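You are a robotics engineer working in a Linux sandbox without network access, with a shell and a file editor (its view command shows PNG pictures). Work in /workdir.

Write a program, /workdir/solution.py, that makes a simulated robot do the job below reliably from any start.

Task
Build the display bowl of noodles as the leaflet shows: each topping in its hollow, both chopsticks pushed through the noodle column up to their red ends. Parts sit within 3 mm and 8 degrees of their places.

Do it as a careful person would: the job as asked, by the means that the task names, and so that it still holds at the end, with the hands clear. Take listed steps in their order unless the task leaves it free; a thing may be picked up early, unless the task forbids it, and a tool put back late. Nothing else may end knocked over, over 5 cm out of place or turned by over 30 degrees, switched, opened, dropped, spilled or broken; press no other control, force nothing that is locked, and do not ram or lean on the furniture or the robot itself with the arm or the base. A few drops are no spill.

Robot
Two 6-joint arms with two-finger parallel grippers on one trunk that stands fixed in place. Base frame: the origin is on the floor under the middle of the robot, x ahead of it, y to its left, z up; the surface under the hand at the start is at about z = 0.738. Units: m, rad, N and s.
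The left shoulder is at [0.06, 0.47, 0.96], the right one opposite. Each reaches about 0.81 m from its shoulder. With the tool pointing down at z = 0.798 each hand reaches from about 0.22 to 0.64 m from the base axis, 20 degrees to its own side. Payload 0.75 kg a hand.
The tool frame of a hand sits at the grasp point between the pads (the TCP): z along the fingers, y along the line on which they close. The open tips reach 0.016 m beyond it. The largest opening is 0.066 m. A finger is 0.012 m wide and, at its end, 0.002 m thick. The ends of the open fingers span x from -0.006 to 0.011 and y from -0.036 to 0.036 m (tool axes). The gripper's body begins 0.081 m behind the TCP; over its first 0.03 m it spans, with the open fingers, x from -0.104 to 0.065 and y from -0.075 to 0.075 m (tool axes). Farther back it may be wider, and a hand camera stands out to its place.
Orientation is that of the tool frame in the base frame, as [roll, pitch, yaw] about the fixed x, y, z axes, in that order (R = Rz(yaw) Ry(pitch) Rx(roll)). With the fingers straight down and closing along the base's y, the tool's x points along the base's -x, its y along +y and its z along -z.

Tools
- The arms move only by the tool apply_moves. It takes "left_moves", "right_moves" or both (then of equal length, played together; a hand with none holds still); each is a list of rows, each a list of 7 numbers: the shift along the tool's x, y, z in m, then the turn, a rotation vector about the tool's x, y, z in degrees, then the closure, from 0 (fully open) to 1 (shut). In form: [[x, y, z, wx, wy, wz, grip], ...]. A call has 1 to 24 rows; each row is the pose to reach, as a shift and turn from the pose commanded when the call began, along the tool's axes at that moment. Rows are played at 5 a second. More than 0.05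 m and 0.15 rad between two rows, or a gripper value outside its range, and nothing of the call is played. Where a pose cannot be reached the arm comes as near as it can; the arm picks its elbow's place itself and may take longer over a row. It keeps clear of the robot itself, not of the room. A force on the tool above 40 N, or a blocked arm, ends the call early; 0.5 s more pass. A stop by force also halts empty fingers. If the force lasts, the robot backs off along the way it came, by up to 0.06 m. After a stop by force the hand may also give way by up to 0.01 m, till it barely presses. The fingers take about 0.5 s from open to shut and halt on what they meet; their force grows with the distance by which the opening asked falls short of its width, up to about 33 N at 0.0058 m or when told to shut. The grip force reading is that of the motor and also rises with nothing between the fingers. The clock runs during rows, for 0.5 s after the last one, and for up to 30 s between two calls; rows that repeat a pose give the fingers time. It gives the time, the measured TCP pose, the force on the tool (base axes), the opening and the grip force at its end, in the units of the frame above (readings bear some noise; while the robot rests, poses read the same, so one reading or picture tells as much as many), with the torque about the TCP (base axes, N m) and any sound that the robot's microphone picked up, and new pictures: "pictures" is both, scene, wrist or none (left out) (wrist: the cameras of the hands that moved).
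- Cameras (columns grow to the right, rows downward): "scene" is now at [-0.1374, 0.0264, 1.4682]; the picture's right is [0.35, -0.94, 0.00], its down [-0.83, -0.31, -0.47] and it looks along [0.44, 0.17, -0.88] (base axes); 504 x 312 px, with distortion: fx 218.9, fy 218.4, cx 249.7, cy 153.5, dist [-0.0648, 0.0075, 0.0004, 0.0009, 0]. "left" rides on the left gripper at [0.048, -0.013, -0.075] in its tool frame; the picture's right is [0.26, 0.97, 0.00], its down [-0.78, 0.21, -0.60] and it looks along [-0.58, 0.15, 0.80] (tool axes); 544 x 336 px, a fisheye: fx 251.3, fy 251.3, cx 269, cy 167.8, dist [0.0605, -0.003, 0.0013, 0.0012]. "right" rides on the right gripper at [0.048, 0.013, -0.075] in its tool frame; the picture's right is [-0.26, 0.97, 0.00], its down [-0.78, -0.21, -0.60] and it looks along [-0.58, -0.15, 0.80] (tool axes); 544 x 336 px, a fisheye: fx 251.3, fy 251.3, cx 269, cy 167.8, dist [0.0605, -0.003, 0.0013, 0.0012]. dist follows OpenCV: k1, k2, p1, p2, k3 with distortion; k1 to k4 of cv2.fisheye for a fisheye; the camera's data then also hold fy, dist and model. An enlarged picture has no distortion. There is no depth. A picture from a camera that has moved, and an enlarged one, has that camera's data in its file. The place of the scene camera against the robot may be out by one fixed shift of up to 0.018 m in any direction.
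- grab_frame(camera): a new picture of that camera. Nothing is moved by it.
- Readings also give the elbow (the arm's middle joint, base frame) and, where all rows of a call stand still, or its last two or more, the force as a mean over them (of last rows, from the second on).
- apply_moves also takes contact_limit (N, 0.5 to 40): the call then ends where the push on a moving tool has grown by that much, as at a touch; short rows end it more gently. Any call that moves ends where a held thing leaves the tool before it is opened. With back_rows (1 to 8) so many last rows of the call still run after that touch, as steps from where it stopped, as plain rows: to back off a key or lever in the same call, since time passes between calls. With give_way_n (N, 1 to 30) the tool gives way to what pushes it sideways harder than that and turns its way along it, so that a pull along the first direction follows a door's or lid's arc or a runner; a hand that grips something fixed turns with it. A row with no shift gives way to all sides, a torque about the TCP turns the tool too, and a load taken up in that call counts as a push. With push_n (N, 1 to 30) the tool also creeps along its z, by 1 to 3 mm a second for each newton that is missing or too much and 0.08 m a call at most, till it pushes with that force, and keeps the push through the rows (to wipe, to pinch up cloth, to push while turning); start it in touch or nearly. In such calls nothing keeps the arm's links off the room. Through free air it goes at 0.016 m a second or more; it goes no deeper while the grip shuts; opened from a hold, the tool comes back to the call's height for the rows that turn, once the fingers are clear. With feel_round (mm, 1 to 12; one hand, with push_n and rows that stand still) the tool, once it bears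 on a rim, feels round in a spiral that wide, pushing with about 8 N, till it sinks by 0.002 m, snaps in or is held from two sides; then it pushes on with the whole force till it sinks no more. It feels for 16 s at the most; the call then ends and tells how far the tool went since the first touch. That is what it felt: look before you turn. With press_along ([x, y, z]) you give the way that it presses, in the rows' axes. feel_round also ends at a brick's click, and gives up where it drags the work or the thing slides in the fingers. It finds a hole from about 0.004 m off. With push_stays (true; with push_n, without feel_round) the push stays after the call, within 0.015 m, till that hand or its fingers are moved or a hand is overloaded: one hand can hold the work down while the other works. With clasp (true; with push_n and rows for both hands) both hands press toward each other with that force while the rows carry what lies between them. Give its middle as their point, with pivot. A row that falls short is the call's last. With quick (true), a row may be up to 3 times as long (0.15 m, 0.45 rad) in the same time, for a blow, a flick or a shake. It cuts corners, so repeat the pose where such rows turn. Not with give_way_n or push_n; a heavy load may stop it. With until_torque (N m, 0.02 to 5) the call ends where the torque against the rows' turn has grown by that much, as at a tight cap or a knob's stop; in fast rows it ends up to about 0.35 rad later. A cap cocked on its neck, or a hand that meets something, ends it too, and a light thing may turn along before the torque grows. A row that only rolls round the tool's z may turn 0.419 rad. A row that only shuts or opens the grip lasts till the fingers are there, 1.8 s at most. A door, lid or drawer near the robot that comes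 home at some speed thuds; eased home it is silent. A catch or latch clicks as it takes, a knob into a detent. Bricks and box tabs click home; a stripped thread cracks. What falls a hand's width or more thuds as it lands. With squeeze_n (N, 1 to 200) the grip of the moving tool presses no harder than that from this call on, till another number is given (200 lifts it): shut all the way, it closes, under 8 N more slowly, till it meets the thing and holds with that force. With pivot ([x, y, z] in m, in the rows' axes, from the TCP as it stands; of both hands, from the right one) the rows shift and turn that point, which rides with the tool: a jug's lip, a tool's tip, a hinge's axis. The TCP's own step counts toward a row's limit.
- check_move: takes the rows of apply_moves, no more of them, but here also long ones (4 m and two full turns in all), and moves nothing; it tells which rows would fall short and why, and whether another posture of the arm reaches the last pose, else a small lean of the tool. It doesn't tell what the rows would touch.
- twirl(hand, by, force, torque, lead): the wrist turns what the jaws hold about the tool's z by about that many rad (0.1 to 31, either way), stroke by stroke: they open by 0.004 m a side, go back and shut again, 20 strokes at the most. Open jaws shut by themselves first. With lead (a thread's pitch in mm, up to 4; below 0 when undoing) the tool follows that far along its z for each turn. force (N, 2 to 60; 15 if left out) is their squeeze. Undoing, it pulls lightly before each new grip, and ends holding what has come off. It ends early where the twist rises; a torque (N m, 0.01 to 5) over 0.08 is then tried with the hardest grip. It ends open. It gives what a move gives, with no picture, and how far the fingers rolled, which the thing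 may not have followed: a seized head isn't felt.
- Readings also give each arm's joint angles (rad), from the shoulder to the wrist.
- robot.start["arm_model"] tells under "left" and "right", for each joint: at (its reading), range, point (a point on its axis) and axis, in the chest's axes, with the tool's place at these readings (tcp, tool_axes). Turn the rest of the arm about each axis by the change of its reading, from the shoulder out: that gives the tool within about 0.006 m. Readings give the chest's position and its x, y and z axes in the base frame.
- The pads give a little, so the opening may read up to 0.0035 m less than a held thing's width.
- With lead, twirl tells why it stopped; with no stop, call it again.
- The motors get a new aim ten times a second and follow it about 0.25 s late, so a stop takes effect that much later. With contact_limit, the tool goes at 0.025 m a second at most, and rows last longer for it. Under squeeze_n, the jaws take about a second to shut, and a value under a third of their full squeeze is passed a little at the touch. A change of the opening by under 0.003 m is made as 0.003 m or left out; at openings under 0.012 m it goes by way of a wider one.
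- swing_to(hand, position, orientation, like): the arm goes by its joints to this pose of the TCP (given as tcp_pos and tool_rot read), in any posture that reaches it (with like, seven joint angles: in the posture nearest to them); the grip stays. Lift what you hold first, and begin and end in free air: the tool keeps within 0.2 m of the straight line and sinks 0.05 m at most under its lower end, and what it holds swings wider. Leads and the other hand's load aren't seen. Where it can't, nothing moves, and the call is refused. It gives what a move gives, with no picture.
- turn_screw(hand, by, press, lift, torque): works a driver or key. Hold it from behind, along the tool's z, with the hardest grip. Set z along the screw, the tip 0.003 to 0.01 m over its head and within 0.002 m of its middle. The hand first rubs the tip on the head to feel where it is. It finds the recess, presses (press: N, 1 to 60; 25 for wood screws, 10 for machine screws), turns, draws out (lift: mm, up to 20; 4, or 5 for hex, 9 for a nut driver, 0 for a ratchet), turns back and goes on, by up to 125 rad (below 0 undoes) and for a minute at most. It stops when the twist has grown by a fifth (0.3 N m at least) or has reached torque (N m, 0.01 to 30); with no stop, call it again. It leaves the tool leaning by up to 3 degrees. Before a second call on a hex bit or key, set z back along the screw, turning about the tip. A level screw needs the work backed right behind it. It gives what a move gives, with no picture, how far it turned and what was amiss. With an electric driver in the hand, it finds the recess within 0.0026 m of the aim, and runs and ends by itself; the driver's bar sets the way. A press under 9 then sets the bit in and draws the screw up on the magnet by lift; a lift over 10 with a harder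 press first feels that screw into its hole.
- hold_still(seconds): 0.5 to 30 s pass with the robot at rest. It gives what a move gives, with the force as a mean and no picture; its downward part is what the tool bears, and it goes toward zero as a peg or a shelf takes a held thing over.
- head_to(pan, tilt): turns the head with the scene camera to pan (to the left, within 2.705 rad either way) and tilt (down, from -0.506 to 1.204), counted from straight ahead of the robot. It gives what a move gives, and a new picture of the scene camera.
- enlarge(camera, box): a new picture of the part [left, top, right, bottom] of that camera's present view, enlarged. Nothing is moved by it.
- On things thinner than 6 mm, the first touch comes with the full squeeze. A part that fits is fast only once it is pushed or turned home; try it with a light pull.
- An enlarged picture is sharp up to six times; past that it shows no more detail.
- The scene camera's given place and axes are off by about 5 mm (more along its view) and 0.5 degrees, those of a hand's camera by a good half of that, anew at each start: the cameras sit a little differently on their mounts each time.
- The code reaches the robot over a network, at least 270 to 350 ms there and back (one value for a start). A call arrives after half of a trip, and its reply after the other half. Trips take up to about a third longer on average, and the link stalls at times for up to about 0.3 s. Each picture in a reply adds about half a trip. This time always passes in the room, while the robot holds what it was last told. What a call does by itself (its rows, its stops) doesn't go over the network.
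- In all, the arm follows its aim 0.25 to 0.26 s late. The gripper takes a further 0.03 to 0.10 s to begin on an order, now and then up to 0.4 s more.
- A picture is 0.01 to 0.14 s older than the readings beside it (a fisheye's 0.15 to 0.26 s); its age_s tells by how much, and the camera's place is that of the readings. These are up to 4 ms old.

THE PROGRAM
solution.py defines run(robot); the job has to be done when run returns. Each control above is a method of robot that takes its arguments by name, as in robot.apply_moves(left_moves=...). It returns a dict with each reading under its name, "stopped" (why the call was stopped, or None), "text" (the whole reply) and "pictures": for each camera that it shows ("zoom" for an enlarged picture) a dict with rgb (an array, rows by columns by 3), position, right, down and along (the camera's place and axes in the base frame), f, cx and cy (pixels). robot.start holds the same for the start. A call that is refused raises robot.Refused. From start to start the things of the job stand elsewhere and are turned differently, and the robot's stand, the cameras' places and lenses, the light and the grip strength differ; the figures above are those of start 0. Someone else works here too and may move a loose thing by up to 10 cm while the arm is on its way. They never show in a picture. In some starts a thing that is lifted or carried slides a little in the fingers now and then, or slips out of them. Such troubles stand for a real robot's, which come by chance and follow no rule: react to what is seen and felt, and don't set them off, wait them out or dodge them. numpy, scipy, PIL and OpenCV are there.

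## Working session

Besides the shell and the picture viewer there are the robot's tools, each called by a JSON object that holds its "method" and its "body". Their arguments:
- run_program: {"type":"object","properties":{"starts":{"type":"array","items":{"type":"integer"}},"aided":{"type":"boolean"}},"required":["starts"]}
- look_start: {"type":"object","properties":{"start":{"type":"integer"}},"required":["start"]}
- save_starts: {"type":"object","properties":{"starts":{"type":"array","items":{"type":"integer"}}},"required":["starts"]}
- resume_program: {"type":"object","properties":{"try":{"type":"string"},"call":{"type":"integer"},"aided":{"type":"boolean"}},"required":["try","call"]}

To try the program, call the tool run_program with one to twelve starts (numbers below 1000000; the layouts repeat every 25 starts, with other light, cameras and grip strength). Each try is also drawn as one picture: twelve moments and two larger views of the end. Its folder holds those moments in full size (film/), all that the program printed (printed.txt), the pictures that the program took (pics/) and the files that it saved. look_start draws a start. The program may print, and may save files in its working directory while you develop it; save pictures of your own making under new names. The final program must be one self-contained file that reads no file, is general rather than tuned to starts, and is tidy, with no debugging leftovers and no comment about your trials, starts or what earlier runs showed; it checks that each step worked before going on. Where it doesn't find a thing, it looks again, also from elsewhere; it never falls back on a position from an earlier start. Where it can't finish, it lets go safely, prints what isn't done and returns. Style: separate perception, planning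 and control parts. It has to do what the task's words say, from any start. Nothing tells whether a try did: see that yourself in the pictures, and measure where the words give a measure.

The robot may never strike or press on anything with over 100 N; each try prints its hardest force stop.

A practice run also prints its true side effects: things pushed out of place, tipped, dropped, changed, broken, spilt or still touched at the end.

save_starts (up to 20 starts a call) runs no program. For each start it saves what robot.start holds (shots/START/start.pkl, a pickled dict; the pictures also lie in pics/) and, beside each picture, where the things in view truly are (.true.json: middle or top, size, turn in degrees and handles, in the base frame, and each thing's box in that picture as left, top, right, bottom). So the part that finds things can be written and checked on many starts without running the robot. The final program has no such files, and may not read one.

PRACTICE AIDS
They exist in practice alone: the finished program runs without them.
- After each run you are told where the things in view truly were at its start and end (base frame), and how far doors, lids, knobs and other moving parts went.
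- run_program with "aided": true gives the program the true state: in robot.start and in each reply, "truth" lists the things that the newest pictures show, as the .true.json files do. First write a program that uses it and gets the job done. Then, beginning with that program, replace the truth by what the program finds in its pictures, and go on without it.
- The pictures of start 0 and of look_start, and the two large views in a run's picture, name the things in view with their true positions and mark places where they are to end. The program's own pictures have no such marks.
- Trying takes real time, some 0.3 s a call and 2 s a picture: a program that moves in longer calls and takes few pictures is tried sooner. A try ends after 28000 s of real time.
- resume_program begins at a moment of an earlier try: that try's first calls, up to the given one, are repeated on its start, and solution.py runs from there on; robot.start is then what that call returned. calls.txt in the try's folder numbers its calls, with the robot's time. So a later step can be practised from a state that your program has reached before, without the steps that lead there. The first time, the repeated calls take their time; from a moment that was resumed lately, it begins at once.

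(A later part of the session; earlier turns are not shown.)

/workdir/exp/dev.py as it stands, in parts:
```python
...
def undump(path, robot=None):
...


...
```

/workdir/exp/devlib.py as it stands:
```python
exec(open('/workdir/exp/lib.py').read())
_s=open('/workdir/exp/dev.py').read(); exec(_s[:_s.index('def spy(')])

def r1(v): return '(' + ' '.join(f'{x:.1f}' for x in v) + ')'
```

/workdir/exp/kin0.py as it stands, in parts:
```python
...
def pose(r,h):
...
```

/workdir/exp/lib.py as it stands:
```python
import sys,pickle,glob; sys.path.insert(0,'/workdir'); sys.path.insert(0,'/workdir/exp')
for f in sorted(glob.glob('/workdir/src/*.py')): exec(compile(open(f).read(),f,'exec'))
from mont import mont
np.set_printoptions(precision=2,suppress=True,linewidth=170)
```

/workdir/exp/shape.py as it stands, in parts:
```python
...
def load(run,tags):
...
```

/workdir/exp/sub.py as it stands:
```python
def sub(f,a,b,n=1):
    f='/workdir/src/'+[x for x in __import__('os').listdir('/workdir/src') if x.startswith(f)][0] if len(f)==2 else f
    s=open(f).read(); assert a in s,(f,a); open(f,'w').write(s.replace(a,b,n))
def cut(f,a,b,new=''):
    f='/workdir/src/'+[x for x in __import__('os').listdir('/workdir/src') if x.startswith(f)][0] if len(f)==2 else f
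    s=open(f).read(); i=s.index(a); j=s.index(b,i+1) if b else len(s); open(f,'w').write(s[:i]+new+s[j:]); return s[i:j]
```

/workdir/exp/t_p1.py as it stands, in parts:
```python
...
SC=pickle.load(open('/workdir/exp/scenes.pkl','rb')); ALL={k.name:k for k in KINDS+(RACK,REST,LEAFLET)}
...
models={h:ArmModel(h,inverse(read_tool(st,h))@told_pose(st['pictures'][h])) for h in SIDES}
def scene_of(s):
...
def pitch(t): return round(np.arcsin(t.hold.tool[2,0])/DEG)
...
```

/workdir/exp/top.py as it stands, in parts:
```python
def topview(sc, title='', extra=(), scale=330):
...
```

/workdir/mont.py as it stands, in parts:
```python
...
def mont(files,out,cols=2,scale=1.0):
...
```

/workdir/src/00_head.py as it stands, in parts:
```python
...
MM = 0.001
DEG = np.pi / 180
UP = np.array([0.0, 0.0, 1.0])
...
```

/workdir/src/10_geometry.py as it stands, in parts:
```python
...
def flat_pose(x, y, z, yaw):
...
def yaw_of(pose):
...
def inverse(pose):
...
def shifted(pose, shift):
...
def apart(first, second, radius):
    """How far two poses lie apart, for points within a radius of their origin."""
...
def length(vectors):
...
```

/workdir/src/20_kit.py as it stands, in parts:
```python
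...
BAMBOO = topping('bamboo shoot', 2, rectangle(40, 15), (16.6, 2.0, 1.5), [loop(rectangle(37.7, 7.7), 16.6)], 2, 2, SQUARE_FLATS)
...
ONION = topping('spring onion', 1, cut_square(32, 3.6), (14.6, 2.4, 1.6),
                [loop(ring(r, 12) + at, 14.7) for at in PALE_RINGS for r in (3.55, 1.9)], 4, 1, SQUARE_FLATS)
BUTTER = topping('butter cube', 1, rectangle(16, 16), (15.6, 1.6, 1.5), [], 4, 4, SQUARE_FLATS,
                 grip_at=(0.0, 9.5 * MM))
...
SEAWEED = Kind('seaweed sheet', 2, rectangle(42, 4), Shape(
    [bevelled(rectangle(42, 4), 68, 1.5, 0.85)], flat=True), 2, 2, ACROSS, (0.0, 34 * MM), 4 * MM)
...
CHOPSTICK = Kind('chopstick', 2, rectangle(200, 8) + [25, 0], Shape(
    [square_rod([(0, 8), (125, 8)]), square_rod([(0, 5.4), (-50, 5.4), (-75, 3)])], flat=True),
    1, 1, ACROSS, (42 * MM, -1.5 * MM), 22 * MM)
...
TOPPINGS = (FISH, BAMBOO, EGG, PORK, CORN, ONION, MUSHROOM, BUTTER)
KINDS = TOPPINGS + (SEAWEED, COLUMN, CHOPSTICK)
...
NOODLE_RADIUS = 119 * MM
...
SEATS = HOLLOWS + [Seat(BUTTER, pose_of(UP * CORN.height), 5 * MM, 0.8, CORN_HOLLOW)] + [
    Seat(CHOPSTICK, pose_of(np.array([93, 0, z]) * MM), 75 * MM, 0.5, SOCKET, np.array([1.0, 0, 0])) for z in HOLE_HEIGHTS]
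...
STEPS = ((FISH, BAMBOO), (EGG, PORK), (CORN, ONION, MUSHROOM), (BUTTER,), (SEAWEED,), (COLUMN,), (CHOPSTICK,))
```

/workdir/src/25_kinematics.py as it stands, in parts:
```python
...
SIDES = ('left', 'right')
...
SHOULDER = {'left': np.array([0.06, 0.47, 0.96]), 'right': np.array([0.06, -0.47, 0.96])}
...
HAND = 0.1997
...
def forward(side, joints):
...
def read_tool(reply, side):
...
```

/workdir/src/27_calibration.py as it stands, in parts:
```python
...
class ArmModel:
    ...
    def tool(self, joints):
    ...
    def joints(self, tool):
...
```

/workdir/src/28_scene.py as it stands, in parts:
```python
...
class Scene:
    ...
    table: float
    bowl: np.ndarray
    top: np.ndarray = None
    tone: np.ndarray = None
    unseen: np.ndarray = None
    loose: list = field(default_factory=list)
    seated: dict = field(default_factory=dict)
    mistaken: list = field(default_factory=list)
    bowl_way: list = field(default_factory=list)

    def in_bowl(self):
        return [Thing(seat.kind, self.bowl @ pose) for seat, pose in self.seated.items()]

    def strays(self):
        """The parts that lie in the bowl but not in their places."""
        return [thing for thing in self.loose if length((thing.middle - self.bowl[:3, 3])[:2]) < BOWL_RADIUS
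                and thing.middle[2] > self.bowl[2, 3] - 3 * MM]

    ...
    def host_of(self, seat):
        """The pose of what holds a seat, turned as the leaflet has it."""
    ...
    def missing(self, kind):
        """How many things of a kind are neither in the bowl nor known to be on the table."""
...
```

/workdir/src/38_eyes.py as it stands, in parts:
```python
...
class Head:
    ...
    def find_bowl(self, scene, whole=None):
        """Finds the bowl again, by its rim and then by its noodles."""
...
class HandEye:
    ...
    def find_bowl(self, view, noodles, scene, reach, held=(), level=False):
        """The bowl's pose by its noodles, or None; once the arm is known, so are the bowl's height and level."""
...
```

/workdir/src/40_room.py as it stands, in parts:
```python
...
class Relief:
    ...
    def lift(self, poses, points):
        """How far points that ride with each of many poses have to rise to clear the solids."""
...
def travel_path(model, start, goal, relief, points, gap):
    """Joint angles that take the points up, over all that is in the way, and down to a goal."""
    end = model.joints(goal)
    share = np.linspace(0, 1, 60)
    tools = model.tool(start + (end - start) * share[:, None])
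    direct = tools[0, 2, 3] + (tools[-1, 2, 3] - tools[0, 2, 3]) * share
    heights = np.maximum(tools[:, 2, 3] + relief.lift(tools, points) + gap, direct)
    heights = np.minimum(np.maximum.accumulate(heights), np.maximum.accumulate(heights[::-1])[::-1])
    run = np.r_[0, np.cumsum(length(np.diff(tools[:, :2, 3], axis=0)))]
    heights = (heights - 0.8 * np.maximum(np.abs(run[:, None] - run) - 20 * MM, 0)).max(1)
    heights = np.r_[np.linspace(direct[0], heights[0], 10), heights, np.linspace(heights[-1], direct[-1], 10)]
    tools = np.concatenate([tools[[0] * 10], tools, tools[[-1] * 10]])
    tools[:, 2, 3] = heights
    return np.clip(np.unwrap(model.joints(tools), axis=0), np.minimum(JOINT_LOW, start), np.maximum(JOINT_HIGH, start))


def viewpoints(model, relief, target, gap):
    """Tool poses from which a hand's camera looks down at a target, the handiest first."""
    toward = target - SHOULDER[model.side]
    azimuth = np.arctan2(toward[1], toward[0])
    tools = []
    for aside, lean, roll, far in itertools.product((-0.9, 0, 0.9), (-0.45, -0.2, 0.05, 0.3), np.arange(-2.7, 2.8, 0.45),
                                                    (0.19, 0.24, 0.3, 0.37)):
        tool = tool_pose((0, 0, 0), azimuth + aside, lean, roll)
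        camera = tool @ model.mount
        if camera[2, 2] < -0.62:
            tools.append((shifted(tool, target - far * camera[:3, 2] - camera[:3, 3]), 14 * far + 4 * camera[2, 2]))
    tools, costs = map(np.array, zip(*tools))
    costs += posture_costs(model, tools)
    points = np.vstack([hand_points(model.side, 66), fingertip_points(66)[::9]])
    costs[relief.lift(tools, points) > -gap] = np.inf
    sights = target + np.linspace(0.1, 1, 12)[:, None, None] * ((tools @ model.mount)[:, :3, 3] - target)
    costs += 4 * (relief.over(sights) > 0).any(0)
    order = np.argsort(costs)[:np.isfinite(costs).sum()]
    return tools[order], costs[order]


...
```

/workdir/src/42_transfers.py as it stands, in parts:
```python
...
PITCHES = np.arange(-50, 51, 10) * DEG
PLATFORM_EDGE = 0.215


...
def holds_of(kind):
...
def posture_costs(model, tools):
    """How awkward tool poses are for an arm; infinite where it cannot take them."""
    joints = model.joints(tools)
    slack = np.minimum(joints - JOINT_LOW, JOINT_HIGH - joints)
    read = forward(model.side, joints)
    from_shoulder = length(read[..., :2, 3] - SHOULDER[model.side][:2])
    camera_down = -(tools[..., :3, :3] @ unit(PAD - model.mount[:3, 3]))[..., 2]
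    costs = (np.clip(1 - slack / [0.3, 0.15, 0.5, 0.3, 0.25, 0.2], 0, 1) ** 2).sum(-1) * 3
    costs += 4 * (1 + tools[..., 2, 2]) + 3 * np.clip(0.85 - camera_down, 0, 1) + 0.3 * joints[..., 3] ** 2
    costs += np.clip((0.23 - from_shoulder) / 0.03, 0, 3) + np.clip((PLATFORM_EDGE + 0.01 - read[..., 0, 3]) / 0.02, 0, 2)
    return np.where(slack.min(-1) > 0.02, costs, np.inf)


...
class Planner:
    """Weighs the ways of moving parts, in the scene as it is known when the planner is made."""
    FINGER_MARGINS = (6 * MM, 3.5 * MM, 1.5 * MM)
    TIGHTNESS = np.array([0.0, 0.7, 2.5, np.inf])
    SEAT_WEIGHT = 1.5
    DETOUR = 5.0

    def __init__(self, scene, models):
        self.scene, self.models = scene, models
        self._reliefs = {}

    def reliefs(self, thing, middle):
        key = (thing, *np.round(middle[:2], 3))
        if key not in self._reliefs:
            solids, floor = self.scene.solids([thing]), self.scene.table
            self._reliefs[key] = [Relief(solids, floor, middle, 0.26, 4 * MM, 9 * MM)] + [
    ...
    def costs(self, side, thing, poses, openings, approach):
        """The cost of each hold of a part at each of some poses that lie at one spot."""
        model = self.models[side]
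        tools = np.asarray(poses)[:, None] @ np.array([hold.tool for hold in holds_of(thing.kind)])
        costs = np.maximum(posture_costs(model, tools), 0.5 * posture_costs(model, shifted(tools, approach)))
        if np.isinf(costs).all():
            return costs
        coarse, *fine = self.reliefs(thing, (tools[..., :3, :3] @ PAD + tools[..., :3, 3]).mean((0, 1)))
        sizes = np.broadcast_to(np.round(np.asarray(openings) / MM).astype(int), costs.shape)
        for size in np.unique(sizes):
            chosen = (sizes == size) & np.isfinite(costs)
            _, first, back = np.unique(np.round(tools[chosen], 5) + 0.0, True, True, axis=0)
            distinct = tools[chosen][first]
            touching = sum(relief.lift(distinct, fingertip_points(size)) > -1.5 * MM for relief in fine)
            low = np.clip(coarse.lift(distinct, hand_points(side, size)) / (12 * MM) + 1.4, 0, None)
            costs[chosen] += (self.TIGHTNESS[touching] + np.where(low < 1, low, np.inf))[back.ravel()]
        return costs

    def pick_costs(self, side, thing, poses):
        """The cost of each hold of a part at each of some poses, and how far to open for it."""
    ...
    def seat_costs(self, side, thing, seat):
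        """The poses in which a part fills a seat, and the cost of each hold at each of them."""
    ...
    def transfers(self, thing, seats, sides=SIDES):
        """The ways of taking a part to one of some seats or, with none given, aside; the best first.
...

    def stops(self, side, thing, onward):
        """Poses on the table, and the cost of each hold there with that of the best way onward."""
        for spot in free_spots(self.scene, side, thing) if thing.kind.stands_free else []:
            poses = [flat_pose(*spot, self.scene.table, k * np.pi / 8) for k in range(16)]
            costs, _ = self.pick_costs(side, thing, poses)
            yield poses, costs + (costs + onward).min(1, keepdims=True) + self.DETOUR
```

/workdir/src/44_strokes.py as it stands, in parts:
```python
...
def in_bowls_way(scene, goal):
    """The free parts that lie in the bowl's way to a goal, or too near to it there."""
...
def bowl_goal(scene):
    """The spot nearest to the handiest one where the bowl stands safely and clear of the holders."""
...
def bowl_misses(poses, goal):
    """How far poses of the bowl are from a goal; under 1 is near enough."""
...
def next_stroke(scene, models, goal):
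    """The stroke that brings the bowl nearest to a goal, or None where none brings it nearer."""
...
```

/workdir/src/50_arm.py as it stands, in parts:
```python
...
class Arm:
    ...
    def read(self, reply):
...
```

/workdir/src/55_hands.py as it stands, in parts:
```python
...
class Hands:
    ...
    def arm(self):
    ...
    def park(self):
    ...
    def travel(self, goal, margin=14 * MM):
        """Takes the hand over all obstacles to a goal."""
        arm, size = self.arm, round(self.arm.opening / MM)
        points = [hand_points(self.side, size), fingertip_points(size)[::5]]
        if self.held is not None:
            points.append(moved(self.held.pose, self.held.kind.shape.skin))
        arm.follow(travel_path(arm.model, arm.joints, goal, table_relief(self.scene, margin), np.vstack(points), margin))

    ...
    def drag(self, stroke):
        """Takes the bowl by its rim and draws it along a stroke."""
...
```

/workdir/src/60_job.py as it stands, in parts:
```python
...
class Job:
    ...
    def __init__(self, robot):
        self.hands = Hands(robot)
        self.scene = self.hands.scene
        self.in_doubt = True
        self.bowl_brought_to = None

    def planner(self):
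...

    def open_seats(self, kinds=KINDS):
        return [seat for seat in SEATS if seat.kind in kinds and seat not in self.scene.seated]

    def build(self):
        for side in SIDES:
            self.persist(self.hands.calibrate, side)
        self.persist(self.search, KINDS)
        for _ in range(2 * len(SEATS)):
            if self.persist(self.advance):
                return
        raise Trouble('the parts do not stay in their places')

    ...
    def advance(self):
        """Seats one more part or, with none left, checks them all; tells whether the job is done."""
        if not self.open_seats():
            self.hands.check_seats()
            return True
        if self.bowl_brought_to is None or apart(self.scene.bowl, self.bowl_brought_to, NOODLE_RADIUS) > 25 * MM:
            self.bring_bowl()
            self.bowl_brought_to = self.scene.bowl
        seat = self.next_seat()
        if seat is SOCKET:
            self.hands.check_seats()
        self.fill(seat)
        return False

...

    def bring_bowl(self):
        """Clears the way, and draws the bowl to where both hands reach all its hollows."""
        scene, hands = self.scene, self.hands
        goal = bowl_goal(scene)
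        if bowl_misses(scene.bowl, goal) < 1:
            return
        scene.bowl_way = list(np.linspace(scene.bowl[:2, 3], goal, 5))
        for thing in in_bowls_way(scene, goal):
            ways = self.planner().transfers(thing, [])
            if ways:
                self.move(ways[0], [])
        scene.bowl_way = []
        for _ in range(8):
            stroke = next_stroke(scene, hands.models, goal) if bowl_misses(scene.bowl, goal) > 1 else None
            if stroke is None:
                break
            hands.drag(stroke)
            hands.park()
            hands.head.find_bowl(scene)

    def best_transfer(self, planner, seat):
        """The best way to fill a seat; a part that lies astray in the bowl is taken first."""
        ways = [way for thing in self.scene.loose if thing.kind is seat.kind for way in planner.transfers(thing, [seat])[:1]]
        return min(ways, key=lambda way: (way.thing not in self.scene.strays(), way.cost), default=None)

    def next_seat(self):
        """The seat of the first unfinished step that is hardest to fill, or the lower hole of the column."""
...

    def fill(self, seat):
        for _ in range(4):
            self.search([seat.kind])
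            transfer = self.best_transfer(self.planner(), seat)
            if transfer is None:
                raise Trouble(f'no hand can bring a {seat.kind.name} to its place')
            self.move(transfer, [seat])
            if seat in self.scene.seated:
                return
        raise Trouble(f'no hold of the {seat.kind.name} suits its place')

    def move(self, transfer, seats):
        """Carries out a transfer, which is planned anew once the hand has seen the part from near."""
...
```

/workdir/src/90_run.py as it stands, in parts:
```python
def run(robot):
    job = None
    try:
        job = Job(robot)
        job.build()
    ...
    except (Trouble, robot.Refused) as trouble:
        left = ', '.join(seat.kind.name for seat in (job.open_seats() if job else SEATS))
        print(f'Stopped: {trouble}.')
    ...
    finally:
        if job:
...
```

```bash
cd /workdir && python3 - <<'E'
exec(open('exp/sub.py').read())
s=open('src/26_hand.py').read().rstrip('\n')
s+='''


DECK_EDGE = np.array([0.17, 0.831])
SHOULDER_FOOT = np.array([0.101, 0.888])
GUARD_BALLS = np.array([[0, y * sign, z, radius] for sign in (1, -1) for y, z, radius in (
    (30, -5, 26.5), (30, -48, 43), (21, -90, 63), (0, -150, 50), (0, -200, 60))]) * MM


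def body_gaps(side, tools):
    """How far the balls by which the robot guards a hand lie beyond and above its deck and its shoulder's foot."""
    middles = GUARD_BALLS[:, :3] @ np.swapaxes(tools[..., :3, :3], -1, -2) + tools[..., None, :3, 3]
    around = np.stack([length(middles[..., :2] - SHOULDER[side][:2]), middles[..., 2]], -1)
    return np.stack([middles[..., ::2] - DECK_EDGE, around - SHOULDER_FOOT], -3)


def body_room(side, tools):
    """How far a hand is from the robot's body, at tool poses as the robot reads them."""
    return (length(np.maximum(body_gaps(side, tools), 0)) - GUARD_BALLS[:, 3]).min((-1, -2))


def body_lift(side, tools, room):
    """How far a hand has to rise to have some room from the robot's body."""
    beyond, above = np.moveaxis(body_gaps(side, tools), -1, 0)
    lacking = (GUARD_BALLS[:, 3] + room) ** 2 - np.maximum(beyond, 0) ** 2
    return np.where(lacking > 0, np.sqrt(np.abs(lacking)) - above, -np.inf).max((-1, -2))
'''
open('src/26_hand.py','w').write(s)
sub('42','PLATFORM_EDGE = 0.215\n','')
sub('42','''    read = forward(model.side, joints)
    from_shoulder = length(read[..., :2, 3] - SHOULDER[model.side][:2])
''','''    room = body_room(model.side, forward(model.side, joints))
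''')
sub('42','''    costs += np.clip((0.23 - from_shoulder) / 0.03, 0, 3) + np.clip((PLATFORM_EDGE + 0.01 - read[..., 0, 3]) / 0.02, 0, 2)
    return np.where(slack.min(-1) > 0.02, costs, np.inf)''','''    costs += np.maximum(2.5 - room / (10 * MM), 0) ** 2
    return np.where((slack.min(-1) > 0.02) & (room > -4 * MM), costs, np.inf)''')
sub('40','''    heights = np.maximum(tools[:, 2, 3] + relief.lift(tools, points) + gap, direct)
''','''    lifts = np.maximum(relief.lift(tools, points) + gap, body_lift(model.side, forward(model.side, path), 20 * MM))
    heights = np.maximum(tools[:, 2, 3] + lifts, direct)
''')
sub('40','''    tools = model.tool(start + (end - start) * share[:, None])
''','''    path = start + (end - start) * share[:, None]
    tools = model.tool(path)
''')
sub('40','- 20 * MM, 0)).max(1)','- 30 * MM, 0)).max(1)')
sub('55','np.vstack(points), margin))','np.vstack(points), margin + 10 * MM))')
sub('40','''(-0.45, -0.2, 0.05, 0.3), np.arange(-2.7, 2.8, 0.45),
                                                    (0.19, 0.24, 0.3, 0.37)):''','''(-0.45, -0.2, 0.05, 0.3, 0.55), np.arange(-2.7, 2.8, 0.45),
                                                    (0.19, 0.24, 0.3, 0.37, 0.45)):''')
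sub('40','camera[2, 2] < -0.62','camera[2, 2] < -0.5')
# failures
sub('28','''    bowl_way: list''','''    mishaps: list = field(default_factory=list)
    bowl_way: list''')
sub('42','''        if np.isinf(costs).all():
            return costs
''','''        for tool in self.scene.mishaps:
            alike = (tools[..., :3, :3] * tool[:3, :3]).sum((-1, -2)) > 1 + 2 * np.cos(15 * DEG)
            costs += self.MISHAP * (alike & (length(tools[..., :2, 3] - tool[:2, 3]) < 25 * MM))
        if np.isinf(costs).all():
            return costs
''')
sub('42','''    DETOUR = 5.0
''','''    DETOUR = 5.0
    MISHAP = 3.0
''')
sub('60','''                self.in_doubt = True

    def take''','''                self.scene.mishaps.append(self.hands.arm.tool)
                self.in_doubt = True

    def take''')
cut('60','''        if self.bowl_brought_to is None or''','''        seat = self.next_seat()''','''        if self.bowl_brought_to is None or apart(self.scene.bowl, self.bowl_brought_to, NOODLE_RADIUS) > 25 * MM:
            self.bowl_brought_to = None if self.bring_bowl() else self.scene.bowl
            return False
''')
cut('60','''    def bring_bowl''','''    def best_transfer''','''    def bring_bowl(self):
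        """Clears a part from the bowl's way, or else draws the bowl a stroke nearer; tells whether it did either."""
        scene, hands = self.scene, self.hands
        goal = bowl_goal(scene)
        if bowl_misses(scene.bowl, goal) < 1:
            return False
        scene.bowl_way = list(np.linspace(scene.bowl[:2, 3], goal, 5))
        for thing in in_bowls_way(scene, goal):
            for way in self.planner().transfers(thing, [])[:1]:
                self.move(way, [])
                return True
        scene.bowl_way = []
        stroke = next_stroke(scene, hands.models, goal)
        if stroke:
            hands.drag(stroke)
            hands.park()
            hands.head.find_bowl(scene)
        return stroke is not None

''')
sub('60','range(2 * len(SEATS))','range(3 * len(SEATS))')
sub('60','"""Seats one more part or, with none left, checks them all; tells whether the job is done."""','"""Brings the bowl nearer, seats one more part or, with none left, checks them all; tells whether the job is done."""')
E
cat > /tmp/t.py <<'E'
exec(open('/workdir/exp/devlib.py').read())
L=pickle.load(open('runs/024_start5/log.pkl','rb'))
for n in (129,141,153,165): print(body_room('right',read_tool(L[n-1][3],'right'))*1e3)
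n,job,more=undump('runs/024_start5/snap127.pkl'); sc=job.scene; sc.mishaps=[]
P=Planner(sc,job.hands.models)
for th in sc.loose:
    if th.kind in (BAMBOO,BUTTER,ONION):
        for t in P.transfers(th,[s for s in SEATS if s.kind is th.kind][:1])[:3]:
            m=job.hands.models[t.side]; T=th.pose@t.hold.tool
            print(th.kind.name,th.pose[:2,3],t.side,round(t.cost,1),t.seat is not None,T[:3,2],[round(body_room(t.side,forward(t.side,m.joints(shifted(T,UP*z))))*1e3) for z in (0,.02,.04)], m.joints(T))
E
python3 /tmp/t.py;  python3 exp/mock.py 13 | tail -4 | cut -c1-200
```

```text
-10.776866427139147
-11.051787048285682
-10.29412410089564
-11.330051940036702
butter cube [ 0.29 -0.4 ] right 0.2 True [-0.09 -0.15 -0.98] [46, 51, 54] [ 0.4   0.3   2.42 -0.22  0.6  -0.4 ]
butter cube [ 0.29 -0.4 ] right 0.3 True [-0.15  0.09 -0.98] [59, 63, 67] [0.18 0.29 2.43 0.19 0.59 0.59]
butter cube [ 0.29 -0.4 ] right 0.4 True [-0. -0. -1.] [36, 42, 48] [ 0.31  0.24  2.53 -0.04  0.41 -0.65]
spring onion [ 0.3  -0.22] right 0.5 True [ 0.06  0.16 -0.98] [35, 40, 49] [ 0.8   0.38  2.25  0.15  0.39 -0.51]
spring onion [ 0.3  -0.22] right 0.5 True [-0.16  0.06 -0.98] [64, 68, 73] [ 0.75  0.46  2.08  0.21  0.72 -2.16]
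spring onion [ 0.3  -0.22] right 0.6 True [ 0.16 -0.06 -0.98] [40, 45, 53] [ 0.92  0.42  2.17 -0.35  0.56  1.63]
bamboo shoot [ 0.24 -0.33] right 2.3 True [-0.37  0.34 -0.87] [25, 26, 26] [0.25 0.4  2.41 0.63 0.78 0.47]
bamboo shoot [ 0.24 -0.33] right 2.9 True [-0.34 -0.37 -0.87] [27, 27, 27] [ 0.73  0.51  2.15 -0.09  1.04  0.  ]
bamboo shoot [ 0.24 -0.33] right 3.1 True [-0.23 -0.25 -0.94] [17, 20, 21] [ 0.71  0.4   2.28 -0.09  0.84 -0.01]
bamboo shoot [ 0.23 -0.21] right 3.5 True [-0.28 -0.2  -0.94] [15, 18, 19] [0.92 0.54 1.98 0.09 0.99 0.26]
bamboo shoot [ 0.23 -0.21] right 6.0 True [-0.29  0.4  -0.87] [7, 7, 8] [0.62 0.43 2.34 0.97 0.66 0.72]
bamboo shoot [ 0.23 -0.21] right 6.5 True [-0.4  -0.29 -0.87] [19, 19, 19] [ 0.91  0.62  1.87  0.12  1.19 -2.91]
Stopped: no hand can bring a seaweed sheet to its place.
Not done: seaweed sheet, noodle column, chopstick, chopstick.
real {'swing_to': (2, 0), 'head_to': (1, 0), 'hold_still': (1, 0), 'grab_framescene': (7, 0), 'enlargescene': (53, 0), 'apply_moves': (286, 0), 'enlargeleft': (47, 0), 'enlargeright': (30, 0)} cpu 53
Looking again: no hand can bring a seaweed sheet to its place.; Looking again: no hand can bring a seaweed sheet to its place.; Looking again: no hand can bring a seaweed sheet to its place.; Looking 
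```

```bash
cd /workdir && python3 - <<'E'
exec(open('exp/sub.py').read())
sub('42','np.maximum(2.5 - room / (10 * MM), 0) ** 2','np.maximum(2 - room / (10 * MM), 0) ** 2')
sub('42','room > -4 * MM','room > -8 * MM')
E
grep -n 'MOVE\|DRAG\|Looking\|missing\|picked' /tmp/mock/trace.txt | cut -c1-120 | head -50
```

```text
1:[16]   missing [] 816
14:[40] MOVE pork slice left (405.9 208.3) [] t=51
16:[44]   picked pork slice w 48.0 cost 5.0 pitch -0 None
19:[52] MOVE pork slice right (330.0 -32.8) [] t=72
21:[58]   picked pork slice w 48.0 cost 5.0 pitch -0 None
24:[65] MOVE pork slice left (519.5 140.5) [] t=98
26:[72]   picked pork slice w 48.0 cost 5.0 pitch -0 None
29:[79] MOVE mushroom left (335.3 103.2) [] t=125
31:[83]   picked mushroom w 34.3 cost 5.0 pitch -0 None
34:[90] MOVE fish cake left (492.2 72.7) [] t=142
36:[95]   picked fish cake w 28.4 cost 5.1 pitch 10 None
39:[103] MOVE fish cake left (406.6 120.8) [] t=167
41:[108]   picked fish cake w 28.4 cost 5.0 pitch -0 None
44:[116] DRAG right [ 448.56 -109.4 ] 3.3
46:[129] DRAG left [362.38  16.5 ] -86.7
48:[141] MOVE bamboo shoot right (511.5 -390.8) [2] t=254
50:[146]   picked bamboo shoot w 14.0 cost 1.2 pitch 20 2
59:[157] MOVE bamboo shoot right (456.3 -470.7) [3] t=283
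61:[163]   picked bamboo shoot w 39.0 cost 2.2 pitch 20 3
70:[174] MOVE fish cake left (525.0 300.0) [0] t=314
72:[181]   picked fish cake w 28.4 cost 0.0 pitch -0 0
81:[192] MOVE fish cake left (360.0 240.0) [1] t=350
83:[197]   picked fish cake w 28.4 cost 0.0 pitch -0 1
92:[207] MOVE egg half left (302.7 272.1) [5] t=374
94:[213]   picked egg half w 35.4 cost 0.6 pitch 10 5
103:[223] MOVE egg half left (629.6 261.3) [4] t=402
105:[228]   picked egg half w 35.4 cost 0.5 pitch -10 4
114:[238] MOVE pork slice left (420.0 285.0) [6] t=427
116:[243]   picked pork slice w 48.0 cost 0.0 pitch -0 6
125:[254] MOVE pork slice left (465.0 390.0) [7] t=455
127:[259]   picked pork slice w 48.0 cost 0.0 pitch -0 7
136:[270] MOVE pork slice right (390.0 -315.0) [8] t=483
138:[276]   picked pork slice w 48.0 cost 0.0 pitch -0 8
147:[287] MOVE spring onion right (512.6 -619.3) [10] t=517
149:[293]   picked spring onion w 31.0 cost 0.1 pitch -0 10
158:[304] MOVE sweetcorn right (472.1 -529.0) [9] t=550
160:[310]   picked sweetcorn w 40.2 cost 0.0 pitch -0 9
169:[321] MOVE mushroom left (360.0 375.0) [11] t=579
171:[327]   picked mushroom w 34.3 cost 0.0 pitch -0 11
180:[337] MOVE butter cube right (714.8 -421.4) [15] t=608
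182:[345]   picked butter cube w 15.0 cost 1.5 pitch 30 15
191:[355] MOVE seaweed sheet left (597.8 129.2) [13] t=643
193:[363]   picked seaweed sheet w 3.0 cost 1.9 pitch 30 13
202:Looking again: no hand can bring a seaweed sheet to its place.
204:[386]   missing [] 1469
205:Looking again: no hand can bring a seaweed sheet to its place.
207:[396]   missing [] 1469
208:Looking again: no hand can bring a seaweed sheet to its place.
210:[406]   missing [] 1469
211:Looking again: no hand can bring a seaweed sheet to its place.
```

```bash
cd /workdir && cat exp/t_p1.py | head -20; cat > /tmp/t.py <<'E'
exec(open('/workdir/exp/t_p1.py').read().split("if __name__")[0])
sc=scene_of(13); sc.mishaps=[]; sc.bowl=flat_pose(.362,.0165,sc.bowl[2,3],-86.7*DEG)
sc.loose=[t for t in sc.loose if t.kind not in TOPPINGS]
for s in SEATS:
    if s.kind in TOPPINGS: sc.seated[s]=inverse(sc.bowl)@sc.host_of(s)@s.home
for other in (None,12,13):
  if other: sc.seated[SEATS[other]]=SEATS[other].home
  P=Planner(sc,models)
  for th in sc.loose:
    if th.kind is SEAWEED:
      for k in {12,13}-{other}:
        for side in SIDES:
            pk=P.pick_costs(side,th,[th.pose])[0][0]; se=P.seat_costs(side,th,SEATS[k])[1].min(0)
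            print(other,th.pose[:2,3],round(yaw_of(th.pose)/DEG),k,side,(pk+se).min().round(1)); 
            if side=='left' and not other: print(pk.round(0),'\n',se.round(0))
  if other: sc.seated.pop(SEATS[other])
E
python3 /tmp/t.py
```

```text
exec(open('/workdir/exp/lib.py').read()); import time
SC=pickle.load(open('/workdir/exp/scenes.pkl','rb')); ALL={k.name:k for k in KINDS+(RACK,REST,LEAFLET)}
log=pickle.load(open('/workdir/runs/010_start0/log.pkl','rb')); st=log[0][2]
models={h:ArmModel(h,inverse(read_tool(st,h))@told_pose(st['pictures'][h])) for h in SIDES}
def scene_of(s):
    d=SC[s]; return Scene(d['table'],d['bowl'].copy(),d['top'],None,[Thing(ALL[n],p.copy()) for n,p in d['loose']])
def pitch(t): return round(np.arcsin(t.hold.tool[2,0])/DEG)
if __name__=='__main__':
  for s in map(int,sys.argv[1:]):
    sc=scene_of(s)
    for step in STEPS:
        while True:
            t0=time.time(); P=Planner(sc,models); seats=[x for x in SEATS if x.kind in step and x not in sc.seated and (x.host is None or x.host in sc.seated)]
            c=[t for th in sc.loose if th.kind in step for t in P.direct(th,[x for x in seats if x.kind is th.kind])[:1]]
            if not c:
                print('  left',[th.kind.name for th in sc.loose if th.kind in step]); break
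            t=min(c,key=lambda t:t.cost); print(s,t.thing.kind.name,t.side,t.thing.pose[:2,3],SEATS.index(t.seat),pitch(t),round(t.cost,1),round(time.time()-t0,1))
            sc.loose.remove(t.thing); sc.seated[t.seat]=inverse(sc.bowl)@sc.host_of(t.seat)@t.seat.home
```

```bash
cd /workdir && sed -i "s/d\['top'\],None,\[Thing/d['top'],loose=[Thing/" exp/t_p1.py && python3 /tmp/t.py; python3 exp/t_p2.py 2>&1 | cut -c1-420
```

```text
None [0.59 0.05] 94 12 left inf
[inf inf inf inf inf inf inf inf inf inf inf inf inf inf inf inf inf inf inf inf inf inf] 
 [ 7.  4.  2.  2. inf inf inf  1.  1.  2.  4.  7.  4.  2.  2. inf inf inf  1.  1.  2.  4.]
None [0.59 0.05] 94 12 right inf
None [0.59 0.05] 94 13 left inf
[inf inf inf inf inf inf inf inf inf inf inf inf inf inf inf inf inf inf inf inf inf inf] 
 [7. 4. 2. 1. 0. 1. 0. 0. 1. 2. 5. 7. 4. 2. 1. 0. 1. 0. 0. 1. 2. 5.]
None [0.59 0.05] 94 13 right inf
None [0.59 0.13] 94 12 left 1.6
[inf inf inf inf inf inf inf  1.  1.  1.  2.  4.  3.  2.  2. inf inf inf inf inf inf inf] 
 [ 7.  4.  2.  2. inf inf inf  1.  1.  2.  4.  7.  4.  2.  2. inf inf inf  1.  1.  2.  4.]
None [0.59 0.13] 94 12 right inf
None [0.59 0.13] 94 13 left 1.6
[inf inf inf inf inf inf inf  1.  1.  1.  2.  4.  3.  2.  2. inf inf inf inf inf inf inf] 
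 [7. 4. 2. 1. 0. 1. 0. 0. 1. 2. 5. 7. 4. 2. 1. 0. 1. 0. 0. 1. 2. 5.]
None [0.59 0.13] 94 13 right inf
12 [0.59 0.05] 94 13 left inf
12 [0.59 0.05] 94 13 right inf
12 [0.59 0.13] 94 13 left 1.6
12 [0.59 0.13] 94 13 right inf
13 [0.59 0.05] 94 12 left inf
13 [0.59 0.05] 94 12 right inf
13 [0.59 0.13] 94 12 left inf
13 [0.59 0.13] 94 12 right inf
0 [0.35 0.03] aside:bamb5.8 aside:swee5.1 r[-100>3.2] r[-60>0.2] t5 | bamb:0/0.0 fish:0/0.0 fish:0/0.0 bamb:10/0.9 pork:0/0.0 pork:0/0.0 egg :0/0.0 egg :10/0.2 pork:10/0.2 swee:0/0.0 mush:0/0.0 spri:0/0.6 seaw:0/0.0 seaw:-10/0.8 nood:30/1.5 chop:-30/4.0 chop:-30/4.0 t9
2 [0.35 0.03] l[100>0.7] t2 | fish:0/0.0 fish:0/0.0 bamb:20/0.7 bamb:20/3.0 pork:0/0.0 egg :0/0.0 pork:0/0.0 pork:0/0.0 egg *:0/5.4 egg :10/0.3 swee:0/0.0 mush:0/0.0 spri:-10/0.6 butt:-40/6.5 seaw:10/0.2 LEFT seaweed sheet nood:10/0.2 chop:-30/4.0 chop:-30/4.0 t6
3 [0.36 0.03] aside:pork5.0 aside:bamb5.0 aside:egg 5.0 l[80>2.7] l[10>0.5] t5 | fish:0/0.0 fish:0/0.0 bamb:20/0.7 bamb:30/3.9 pork:0/0.0 pork:0/0.0 egg :0/0.0 egg :10/0.5 pork:-30/6.0 mush:0/0.0 spri:-10/0.6 swee*:40/7.5 swee:0/0.0 butt:0/0.0 seaw:10/2.3 LEFT seaweed sheet nood:10/0.3 chop:-30/4.0 chop:-30/4.1 t9
4 [0.35 0.03] aside:egg 5.0 l[0>1.0] t3 | fish:0/0.0 bamb:20/0.9 bamb:20/3.3 fish:40/4.4 egg :0/0.0 pork:0/0.0 pork:0/0.0 pork:20/1.7 egg *:-10/6.0 egg :10/0.2 mush:0/0.0 swee:10/0.3 spri:-10/0.7 butt:0/0.0 seaw:10/0.2 LEFT seaweed sheet nood:10/0.4 chop:-30/4.0 chop:-30/4.1 t7
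5 [0.35 0.03] aside:egg 5.0 aside:pork5.0 aside:mush5.0 l[10>0.4] t3 | fish:20/0.6 bamb:30/1.7 fish:30/2.2 egg :0/0.0 pork:0/0.0 pork:0/0.0 pork:0/0.0 egg :-10/0.7 mush:0/0.0 swee:0/0.0 spri:0/0.4 butt:10/0.3 seaw:0/0.0 seaw:-10/1.5 nood:10/0.2 chop:-30/4.1 chop:-30/4.1 t6
8 [0.33 0.04] l[20>0.6] t2 | fish:0/0.0 fish:0/0.0 bamb:20/0.7 bamb*:-10/9.2 bamb:20/1.2 pork:0/0.0 pork:0/0.0 pork:0/0.0 egg :0/0.1 egg :10/0.3 mush:0/0.0 swee:0/0.1 spri:10/0.6 butt:0/0.0 seaw:0/0.0 seaw:0/0.5 nood:10/0.4 chop:-30/4.4 chop:-30/5.3 t6
11 [0.35 0.03] r[-100>3.3] r[-60>1.2] l[-10>0.2] t7 | fish:0/0.0 fish:10/0.6 bamb:20/0.7 bamb:20/1.8 pork:0/0.0 egg :0/0.0 pork:0/0.0 pork:10/0.2 swee:0/0.0 mush:20/0.7 spri:-10/1.0 butt:0/0.0 seaw:0/0.0 seaw:-10/0.7 nood:10/0.2 chop:-30/4.0 LEFT chopstick t10
13 [0.35 0.03] aside:pork5.0 aside:pork5.0 aside:pork5.0 aside:mush5.0 aside:fish5.1 aside:fish5.0 r[-90>8.8] l[-100>0.4] t6 | fish:0/0.0 fish:0/0.0 bamb:10/0.5 bamb:20/2.5 pork:0/0.0 pork:0/0.0 pork:0/0.0 egg :0/0.0 egg *:-10/5.7 egg :10/0.2 mush:0/0.0 swee:0/0.0 spri:0/0.1 butt:20/0.9 seaw:30/1.6 LEFT seaweed sheet nood:10/0.2 chop:-30/3.9 LEFT chopstick t10
15 [0.35 0.03] aside:pork5.0 aside:pork5.0 aside:egg 5.0 l[10>0.7] t3 | fish:0/0.0 bamb:10/0.4 bamb:20/1.0 fish:-40/6.5 pork:0/0.0 pork:0/0.0 pork:0/0.0 egg :0/0.1 egg :10/1.6 mush:0/0.0 spri:10/0.3 swee:20/1.1 seaw:0/0.0 seaw:10/0.3 nood:10/0.2 chop:-30/3.9 chop:-30/3.9 t7
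16 [0.35 0.03] aside:egg 5.0 aside:egg 5.0 l[10>0.7] t3 | fish:0/0.0 bamb:20/0.7 fish:10/0.9 bamb:20/2.1 egg :0/0.0 pork:0/0.0 pork:0/0.0 pork:0/0.0 egg :10/0.4 swee:0/0.0 mush:10/0.2 spri:-10/0.7 butt:0/0.1 seaw:0/0.1 seaw:10/2.0 nood:30/1.5 chop:-30/4.0 chop:-30/4.0 t7
17 [0.35 0.03] aside:bamb5.1 aside:bamb6.4 aside:spri5.0 r[10>0.5] t3 | bamb:0/0.0 fish:0/0.0 fish:0/0.0 bamb:-10/1.6 pork:0/0.0 egg :0/0.0 pork:0/0.0 pork:10/0.5 egg :20/3.7 swee:0/0.0 mush:0/0.0 spri:-10/0.6 LEFT butter cube seaw:0/0.0 seaw:-10/1.4 nood:10/0.2 chop:-30/4.0 t6
18 [0.35 0.03] aside:egg 5.0 aside:fish5.0 aside:fish5.0 l[10>0.8] t3 | fish:0/0.0 fish:0/0.0 bamb:20/0.7 bamb:30/3.5 egg :0/0.0 pork:0/0.0 pork:0/0.0 pork:0/0.0 egg *:-20/10.4 egg :10/0.6 swee:0/0.0 mush:0/0.0 spri:-10/0.8 butt:0/0.0 seaw:10/0.2 LEFT seaweed sheet nood:20/1.0 chop:-30/3.9 chop:-30/4.0 t8
```

```bash
cd /workdir && python3 - <<'E'
exec(open('exp/sub.py').read())
cut('60','''    def best_transfer''','''    def fill(''','')
sub('60','seat = self.next_seat()','seat = next_seat(self.scene, self.hands.models)')
sub('60','self.best_transfer(self.planner(), seat)','self.planner().best_transfer(seat)')
cut('60','    def open_seats','    def build(','')
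sub('60','self.open_seats()','self.scene.open_seats()')
sub('90','job.open_seats()','job.scene.open_seats()')
sub('28','''    def strays(self):''','''    def open_seats(self, kinds=KINDS):
        return [seat for seat in SEATS if seat.kind in kinds and seat not in self.seated]

    def strays(self):''')
sub('42','''    def stops(self, side''','''    def ways_to(self, seat):
        """For each part that can fill a seat, its best way there."""
        return [way for thing in self.scene.loose if thing.kind is seat.kind for way in self.transfers(thing, [seat])[:1]]

    def best_transfer(self, seat):
        """The best way to fill a seat; a part that lies astray in the bowl is taken first."""
        return min(self.ways_to(seat), key=lambda way: (way.thing not in self.scene.strays(), way.cost), default=None)

    def stops(self, side''')
open('src/42_transfers.py','a').write('''

def next_seat(scene, models):
    """The seat of the first unfinished step that would be hardest to fill last, or the lower hole of the column."""
    def hardship(seat):
        others = {each: each.home for each in seats if each is not seat}
        ways = Planner(replace(scene, seated={**scene.seated, **others}), models).ways_to(seat)
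        return scene.missing(seat.kind) <= 0, len(scene.open_seats([seat.kind])) - len(ways), max([0] + [way.cost for way in ways])

    seats = next(filter(None, map(scene.open_seats, STEPS)))
    return seats[0] if len(seats) == 1 or seats[0].kind is CHOPSTICK else max(seats, key=hardship)
''')
E
cat > exp/t_p2.py <<'E'
exec(open('/workdir/exp/t_p1.py').read().split("if __name__")[0]); exec(open('/workdir/exp/top.py').read()); ims=[]
def plan(sc,s=''):
    out=[]; t0=time.time(); ex=[]
    while bowl_misses(sc.bowl,goal:=bowl_goal(sc))>1:
        sc.bowl_way=list(np.linspace(sc.bowl[:2,3],goal,5))
        c=next((w for th in in_bowls_way(sc,goal) for w in Planner(sc,models).transfers(th,[])[:1]),None)
        if c: c.thing.pose=c.goal; out.append('a'); continue
        sc.bowl_way=[]; st=next_stroke(sc,models,goal)
        if st is None: out.append('STUCK'); break
        out.append(f'{st.side[0]}[{bowl_misses(st.poses[-1],goal):.1f}]'); sc.bowl=st.poses[-1]; ex+=[(st.poses[:,:2,3],(0,150,0)),((st.poses@st.tool)[:,:2,3],(255,0,255))]
    sc.bowl_way=[]; ims.append(topview(sc,s,ex)); out.append(f't{time.time()-t0:.0f} |')
    while sc.open_seats():
        seat=next_seat(sc,models)
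        for _ in range(4):
            t=Planner(sc,models).best_transfer(seat)
            if t is None: out.append(('LEFT ' if sc.missing(seat.kind)<=0 else 'unseen ')+seat.kind.name+str([(x.pose[:2,3].round(2).tolist(),round(yaw_of(x.pose)/DEG)) for x in sc.loose if x.kind is seat.kind])); break
            if t.cost>2 or seat.kind not in TOPPINGS: out.append(f'{t.thing.kind.name[:4]}{"" if t.seat else "*"}:{pitch(t)}/{t.cost:.1f}')
            if t.seat: sc.loose.remove(t.thing); break
            t.thing.pose=t.goal
        else: out.append('LOOP')
        sc.seated[seat]=inverse(sc.bowl)@sc.host_of(seat)@seat.home
    print(s,goal,' '.join(out),f't{time.time()-t0:.0f}',flush=True)
if __name__=='__main__':
    for s in list(map(int,sys.argv[1:])) or SC: plan(scene_of(s),s)
    mont(ims,'/tmp/a.png',3)
E
python3 exp/t_p2.py
```

```text
0 [0.35 0.03] a a r[3.2] r[0.2] t6 | unseen butter cube[] seaw:10/0.3 seaw:0/0.0 nood:30/1.5 chop:-30/4.0 chop:-30/4.0 t11
2 [0.35 0.03] l[0.7] t2 | butt:-40/6.5 seaw:20/0.7 seaw:20/1.1 nood:10/0.2 chop:-30/4.0 chop:-30/4.0 t9
3 [0.36 0.03] a a a l[2.7] l[0.5] t5 | bamb:30/3.0 pork:-30/5.6 swee*:40/7.5 seaw:10/2.9 seaw:20/3.0 nood:10/0.3 chop:-30/4.0 chop:-30/4.1 t11
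4 [0.35 0.03] a l[1.0] t3 | fish:40/4.4 bamb:30/2.0 seaw:20/0.9 seaw:10/0.2 nood:10/0.4 chop:-30/4.0 chop:-30/4.1 t9
5 [0.35 0.03] a a a l[0.4] t3 | fish:30/2.2 unseen bamboo shoot[] seaw:20/0.7 seaw:0/0.0 nood:10/0.2 chop:-30/4.1 chop:-30/4.1 t8
8 [0.33 0.04] l[0.6] t2 | bamb:-10/3.8 seaw:10/0.2 seaw:0/0.0 nood:10/0.4 chop:-30/4.4 chop:-30/5.3 t9
11 [0.35 0.03] r[3.3] r[1.2] l[0.2] t7 | unseen egg half[] seaw:10/0.2 seaw:0/0.0 nood:10/0.2 chop:-30/4.0 LEFT chopstick[([0.61, -0.25], -74)] t12
13 [0.35 0.03] a a a a a a r[8.8] l[0.4] t7 | bamb:20/2.2 seaw:30/1.6 LEFT seaweed sheet[([0.59, 0.05], 94)] nood:10/0.2 chop:-30/3.9 LEFT chopstick[([0.63, -0.44], -83)] t13
15 [0.35 0.03] a a a l[0.7] t3 | fish:-40/6.4 unseen butter cube[] seaw:10/0.3 seaw:0/0.0 nood:10/0.2 chop:-30/3.9 chop:-30/3.9 t10
16 [0.35 0.03] a a l[0.7] t3 | seaw:20/0.7 seaw:0/0.1 nood:30/1.5 chop:-30/4.0 chop:-30/4.0 t9
17 [0.35 0.03] a a a r[0.5] t3 | egg :20/3.7 LEFT butter cube[([0.58, -0.08], 26)] seaw:20/0.7 seaw:0/0.0 nood:10/0.2 chop:-30/4.0 unseen chopstick[] t10
18 [0.35 0.03] a a a l[0.8] t4 | egg *:-20/9.9 seaw:20/0.8 seaw:10/0.2 nood:20/1.0 chop:-30/3.9 chop:-30/4.0 t11
```

```bash
cd /workdir && cat > /tmp/t.py <<'E'
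exec(open('/workdir/exp/t_p1.py').read().split("if __name__")[0])
np.set_printoptions(linewidth=200,precision=2,suppress=True)
for s,kind,side,at in ((13,SEAWEED,'left',(.59,.05)),(13,CHOPSTICK,'right',(.63,-.44)),(11,CHOPSTICK,'right',(.61,-.25))):
    sc=scene_of(s); sc.bowl=flat_pose(.362,.0165,sc.bowl[2,3],-86.7*DEG)
    th=min((t for t in sc.loose if t.kind is kind),key=lambda t:length(t.pose[:2,3]-at))
    sc.loose=[t for t in sc.loose if t is th or not t.kind.grips]
    P=Planner(sc,models); T=th.pose@np.array([h.tool for h in holds_of(kind)])
    print(s,kind.name,'\n',P.pick_costs(side,th,[th.pose])[0][0].round(0),'\n',posture_costs(models[side],T).round(0),'\n',models[side].joints(T)[:,2], '\n',length(T[:,:3,3]-HAND*T[:,:3,2]-SHOULDER[side]).round(3)*1e3)
    if kind is CHOPSTICK:
        for x in SEATS[:-2]: sc.seated[x]=inverse(sc.bowl)@sc.host_of(x)@x.home
        print(Planner(sc,models).seat_costs(side,th,SEATS[-2])[1].round(0))
print([j['range'] for j in st['arm_model']['left']['joints']] if 'joints' in st['arm_model']['left'] else st['arm_model']['left'])
for s in SC: print(s,[(n[:4],p[:2,3].round(2).tolist(),round(yaw_of(p)/DEG)) for n,p in SC[s]['loose'] if n in('chopstick','seaweed sheet','noodle column')])
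E
python3 /tmp/t.py | cut -c1-400
```

```text
13 seaweed sheet 
 [inf inf inf inf inf inf inf inf inf inf inf inf inf inf inf inf inf inf inf inf inf inf] 
 [inf inf inf inf inf inf inf inf inf inf inf inf inf inf inf inf inf inf inf inf inf inf] 
 [0.31 0.31 0.31 0.31 0.31 0.31 0.31 0.31 0.31 0.54 0.72 0.72 0.54 0.31 0.31 0.31 0.31 0.31 0.31 0.31 0.31 0.31] 
 [802. 780. 757. 732. 706. 681. 656. 634. 613. 597. 585. 585. 597. 613. 634. 656. 681. 706. 732. 757. 780. 802.]
13 chopstick 
 [inf  4.  2.  1.  0.  0.  1. inf inf inf inf inf inf inf inf  1.  0.  0.  0.  1.  3. inf] 
 [inf  4.  2.  1.  0.  0.  1. inf inf inf inf inf inf inf inf  1.  0.  0.  0.  1.  3. inf] 
 [0.71 0.78 0.82 0.84 0.82 0.78 0.71 0.6  0.39 0.31 0.31 0.31 0.31 0.39 0.6  0.71 0.78 0.82 0.84 0.82 0.78 0.71] 
 [586. 580. 576. 575. 576. 580. 586. 594. 603. 614. 626. 626. 614. 603. 594. 586. 580. 576. 575. 576. 580. 586.]
[[inf inf inf inf inf inf inf inf inf inf inf  6.  4.  2. inf inf inf inf inf inf inf inf]]
11 chopstick 
 [inf inf inf inf  3.  1.  2.  3. inf inf inf inf inf inf  3.  2.  1.  2. inf inf inf inf] 
 [inf inf inf inf  3.  1.  2.  3. inf inf inf inf inf inf  3.  2.  1.  2. inf inf inf inf] 
 [0.31 0.31 0.36 0.53 0.62 0.65 0.66 0.63 0.56 0.43 0.31 0.31 0.43 0.56 0.63 0.66 0.65 0.62 0.53 0.36 0.31 0.31] 
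 [622. 612. 604. 597. 593. 590. 590. 592. 596. 602. 610. 610. 602. 596. 592. 590. 590. 593. 597. 604. 612. 622.]
[[inf inf inf inf inf inf inf inf inf inf inf  6.  4.  2. inf inf inf inf inf inf inf inf]]
{'at': [0.86027, 0.00314, 0.0, 1.42454, -0.00087, 1.72927, 0.85835], 'range': [[-3.05433, 3.05433], [-1.81514, 1.22173], [0.0, 0.0], [0.03491, 3.10669], [-3.05433, 3.05433], [-1.8326, 2.19911], [-3.05433, 3.05433]], 'point': [[0.06, 0.47, -0.048], [0.06, 0.47, 0.0], [0.06, 0.47, 0.0], [0.0994, 0.4241, 0.2998], [0.2286, 0.2741, 0.3283], [0.2931, 0.1991, 0.3426], [0.2921, 0.2003, 0.2379]], 'axis': [
0 [('nood', [0.61, -0.11], 10), ('seaw', [0.53, 0.31], 92), ('seaw', [0.53, 0.39], 92), ('chop', [0.5, -0.19], -75), ('chop', [0.45, -0.21], -75)]
2 [('nood', [0.47, -0.43], 144), ('seaw', [0.64, 0.28], 98), ('seaw', [0.63, 0.36], 99), ('chop', [0.5, -0.24], -94), ('chop', [0.55, -0.24], -94)]
3 [('nood', [0.33, -0.36], 49), ('seaw', [0.62, 0.25], 82), ('chop', [0.58, -0.28], -107), ('chop', [0.53, -0.27], -107), ('seaw', [0.64, 0.33], 82)]
4 [('seaw', [0.54, 0.4], 98), ('seaw', [0.55, 0.33], 97), ('nood', [0.39, -0.17], -2), ('chop', [0.52, -0.21], -98), ('chop', [0.47, -0.21], -98)]
5 [('seaw', [0.46, 0.19], 72), ('nood', [0.58, -0.28], 151), ('chop', [0.48, -0.38], -117), ('seaw', [0.49, 0.27], 72), ('chop', [0.52, -0.4], -117)]
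8 [('nood', [0.59, -0.19], 79), ('seaw', [0.51, 0.31], 99), ('seaw', [0.5, 0.39], 99), ('chop', [0.47, -0.16], -117), ('chop', [0.42, -0.13], -117)]
11 [('seaw', [0.52, 0.24], 93), ('nood', [0.32, -0.2], 142), ('seaw', [0.52, 0.32], 94), ('chop', [0.61, -0.25], -74), ('chop', [0.56, -0.26], -74)]
13 [('seaw', [0.59, 0.05], 94), ('seaw', [0.59, 0.13], 94), ('nood', [0.44, -0.4], 143), ('chop', [0.63, -0.44], -83), ('chop', [0.59, -0.44], -83)]
15 [('seaw', [0.53, 0.18], 110), ('seaw', [0.51, 0.26], 111), ('nood', [0.4, -0.34], 103), ('chop', [0.51, -0.41], -73), ('chop', [0.56, -0.39], -73)]
16 [('nood', [0.72, -0.37], 88), ('seaw', [0.52, 0.29], 99), ('seaw', [0.53, 0.21], 98), ('chop', [0.52, -0.32], -78), ('chop', [0.47, -0.33], -78)]
17 [('seaw', [0.53, 0.31], 97), ('seaw', [0.52, 0.39], 97), ('nood', [0.3, -0.24], 66), ('chop', [0.57, -0.23], -120)]
18 [('seaw', [0.55, 0.27], 106), ('seaw', [0.58, 0.2], 104), ('chop', [0.52, -0.29], -72), ('chop', [0.48, -0.31], -72), ('nood', [0.69, -0.36], 69)]
```

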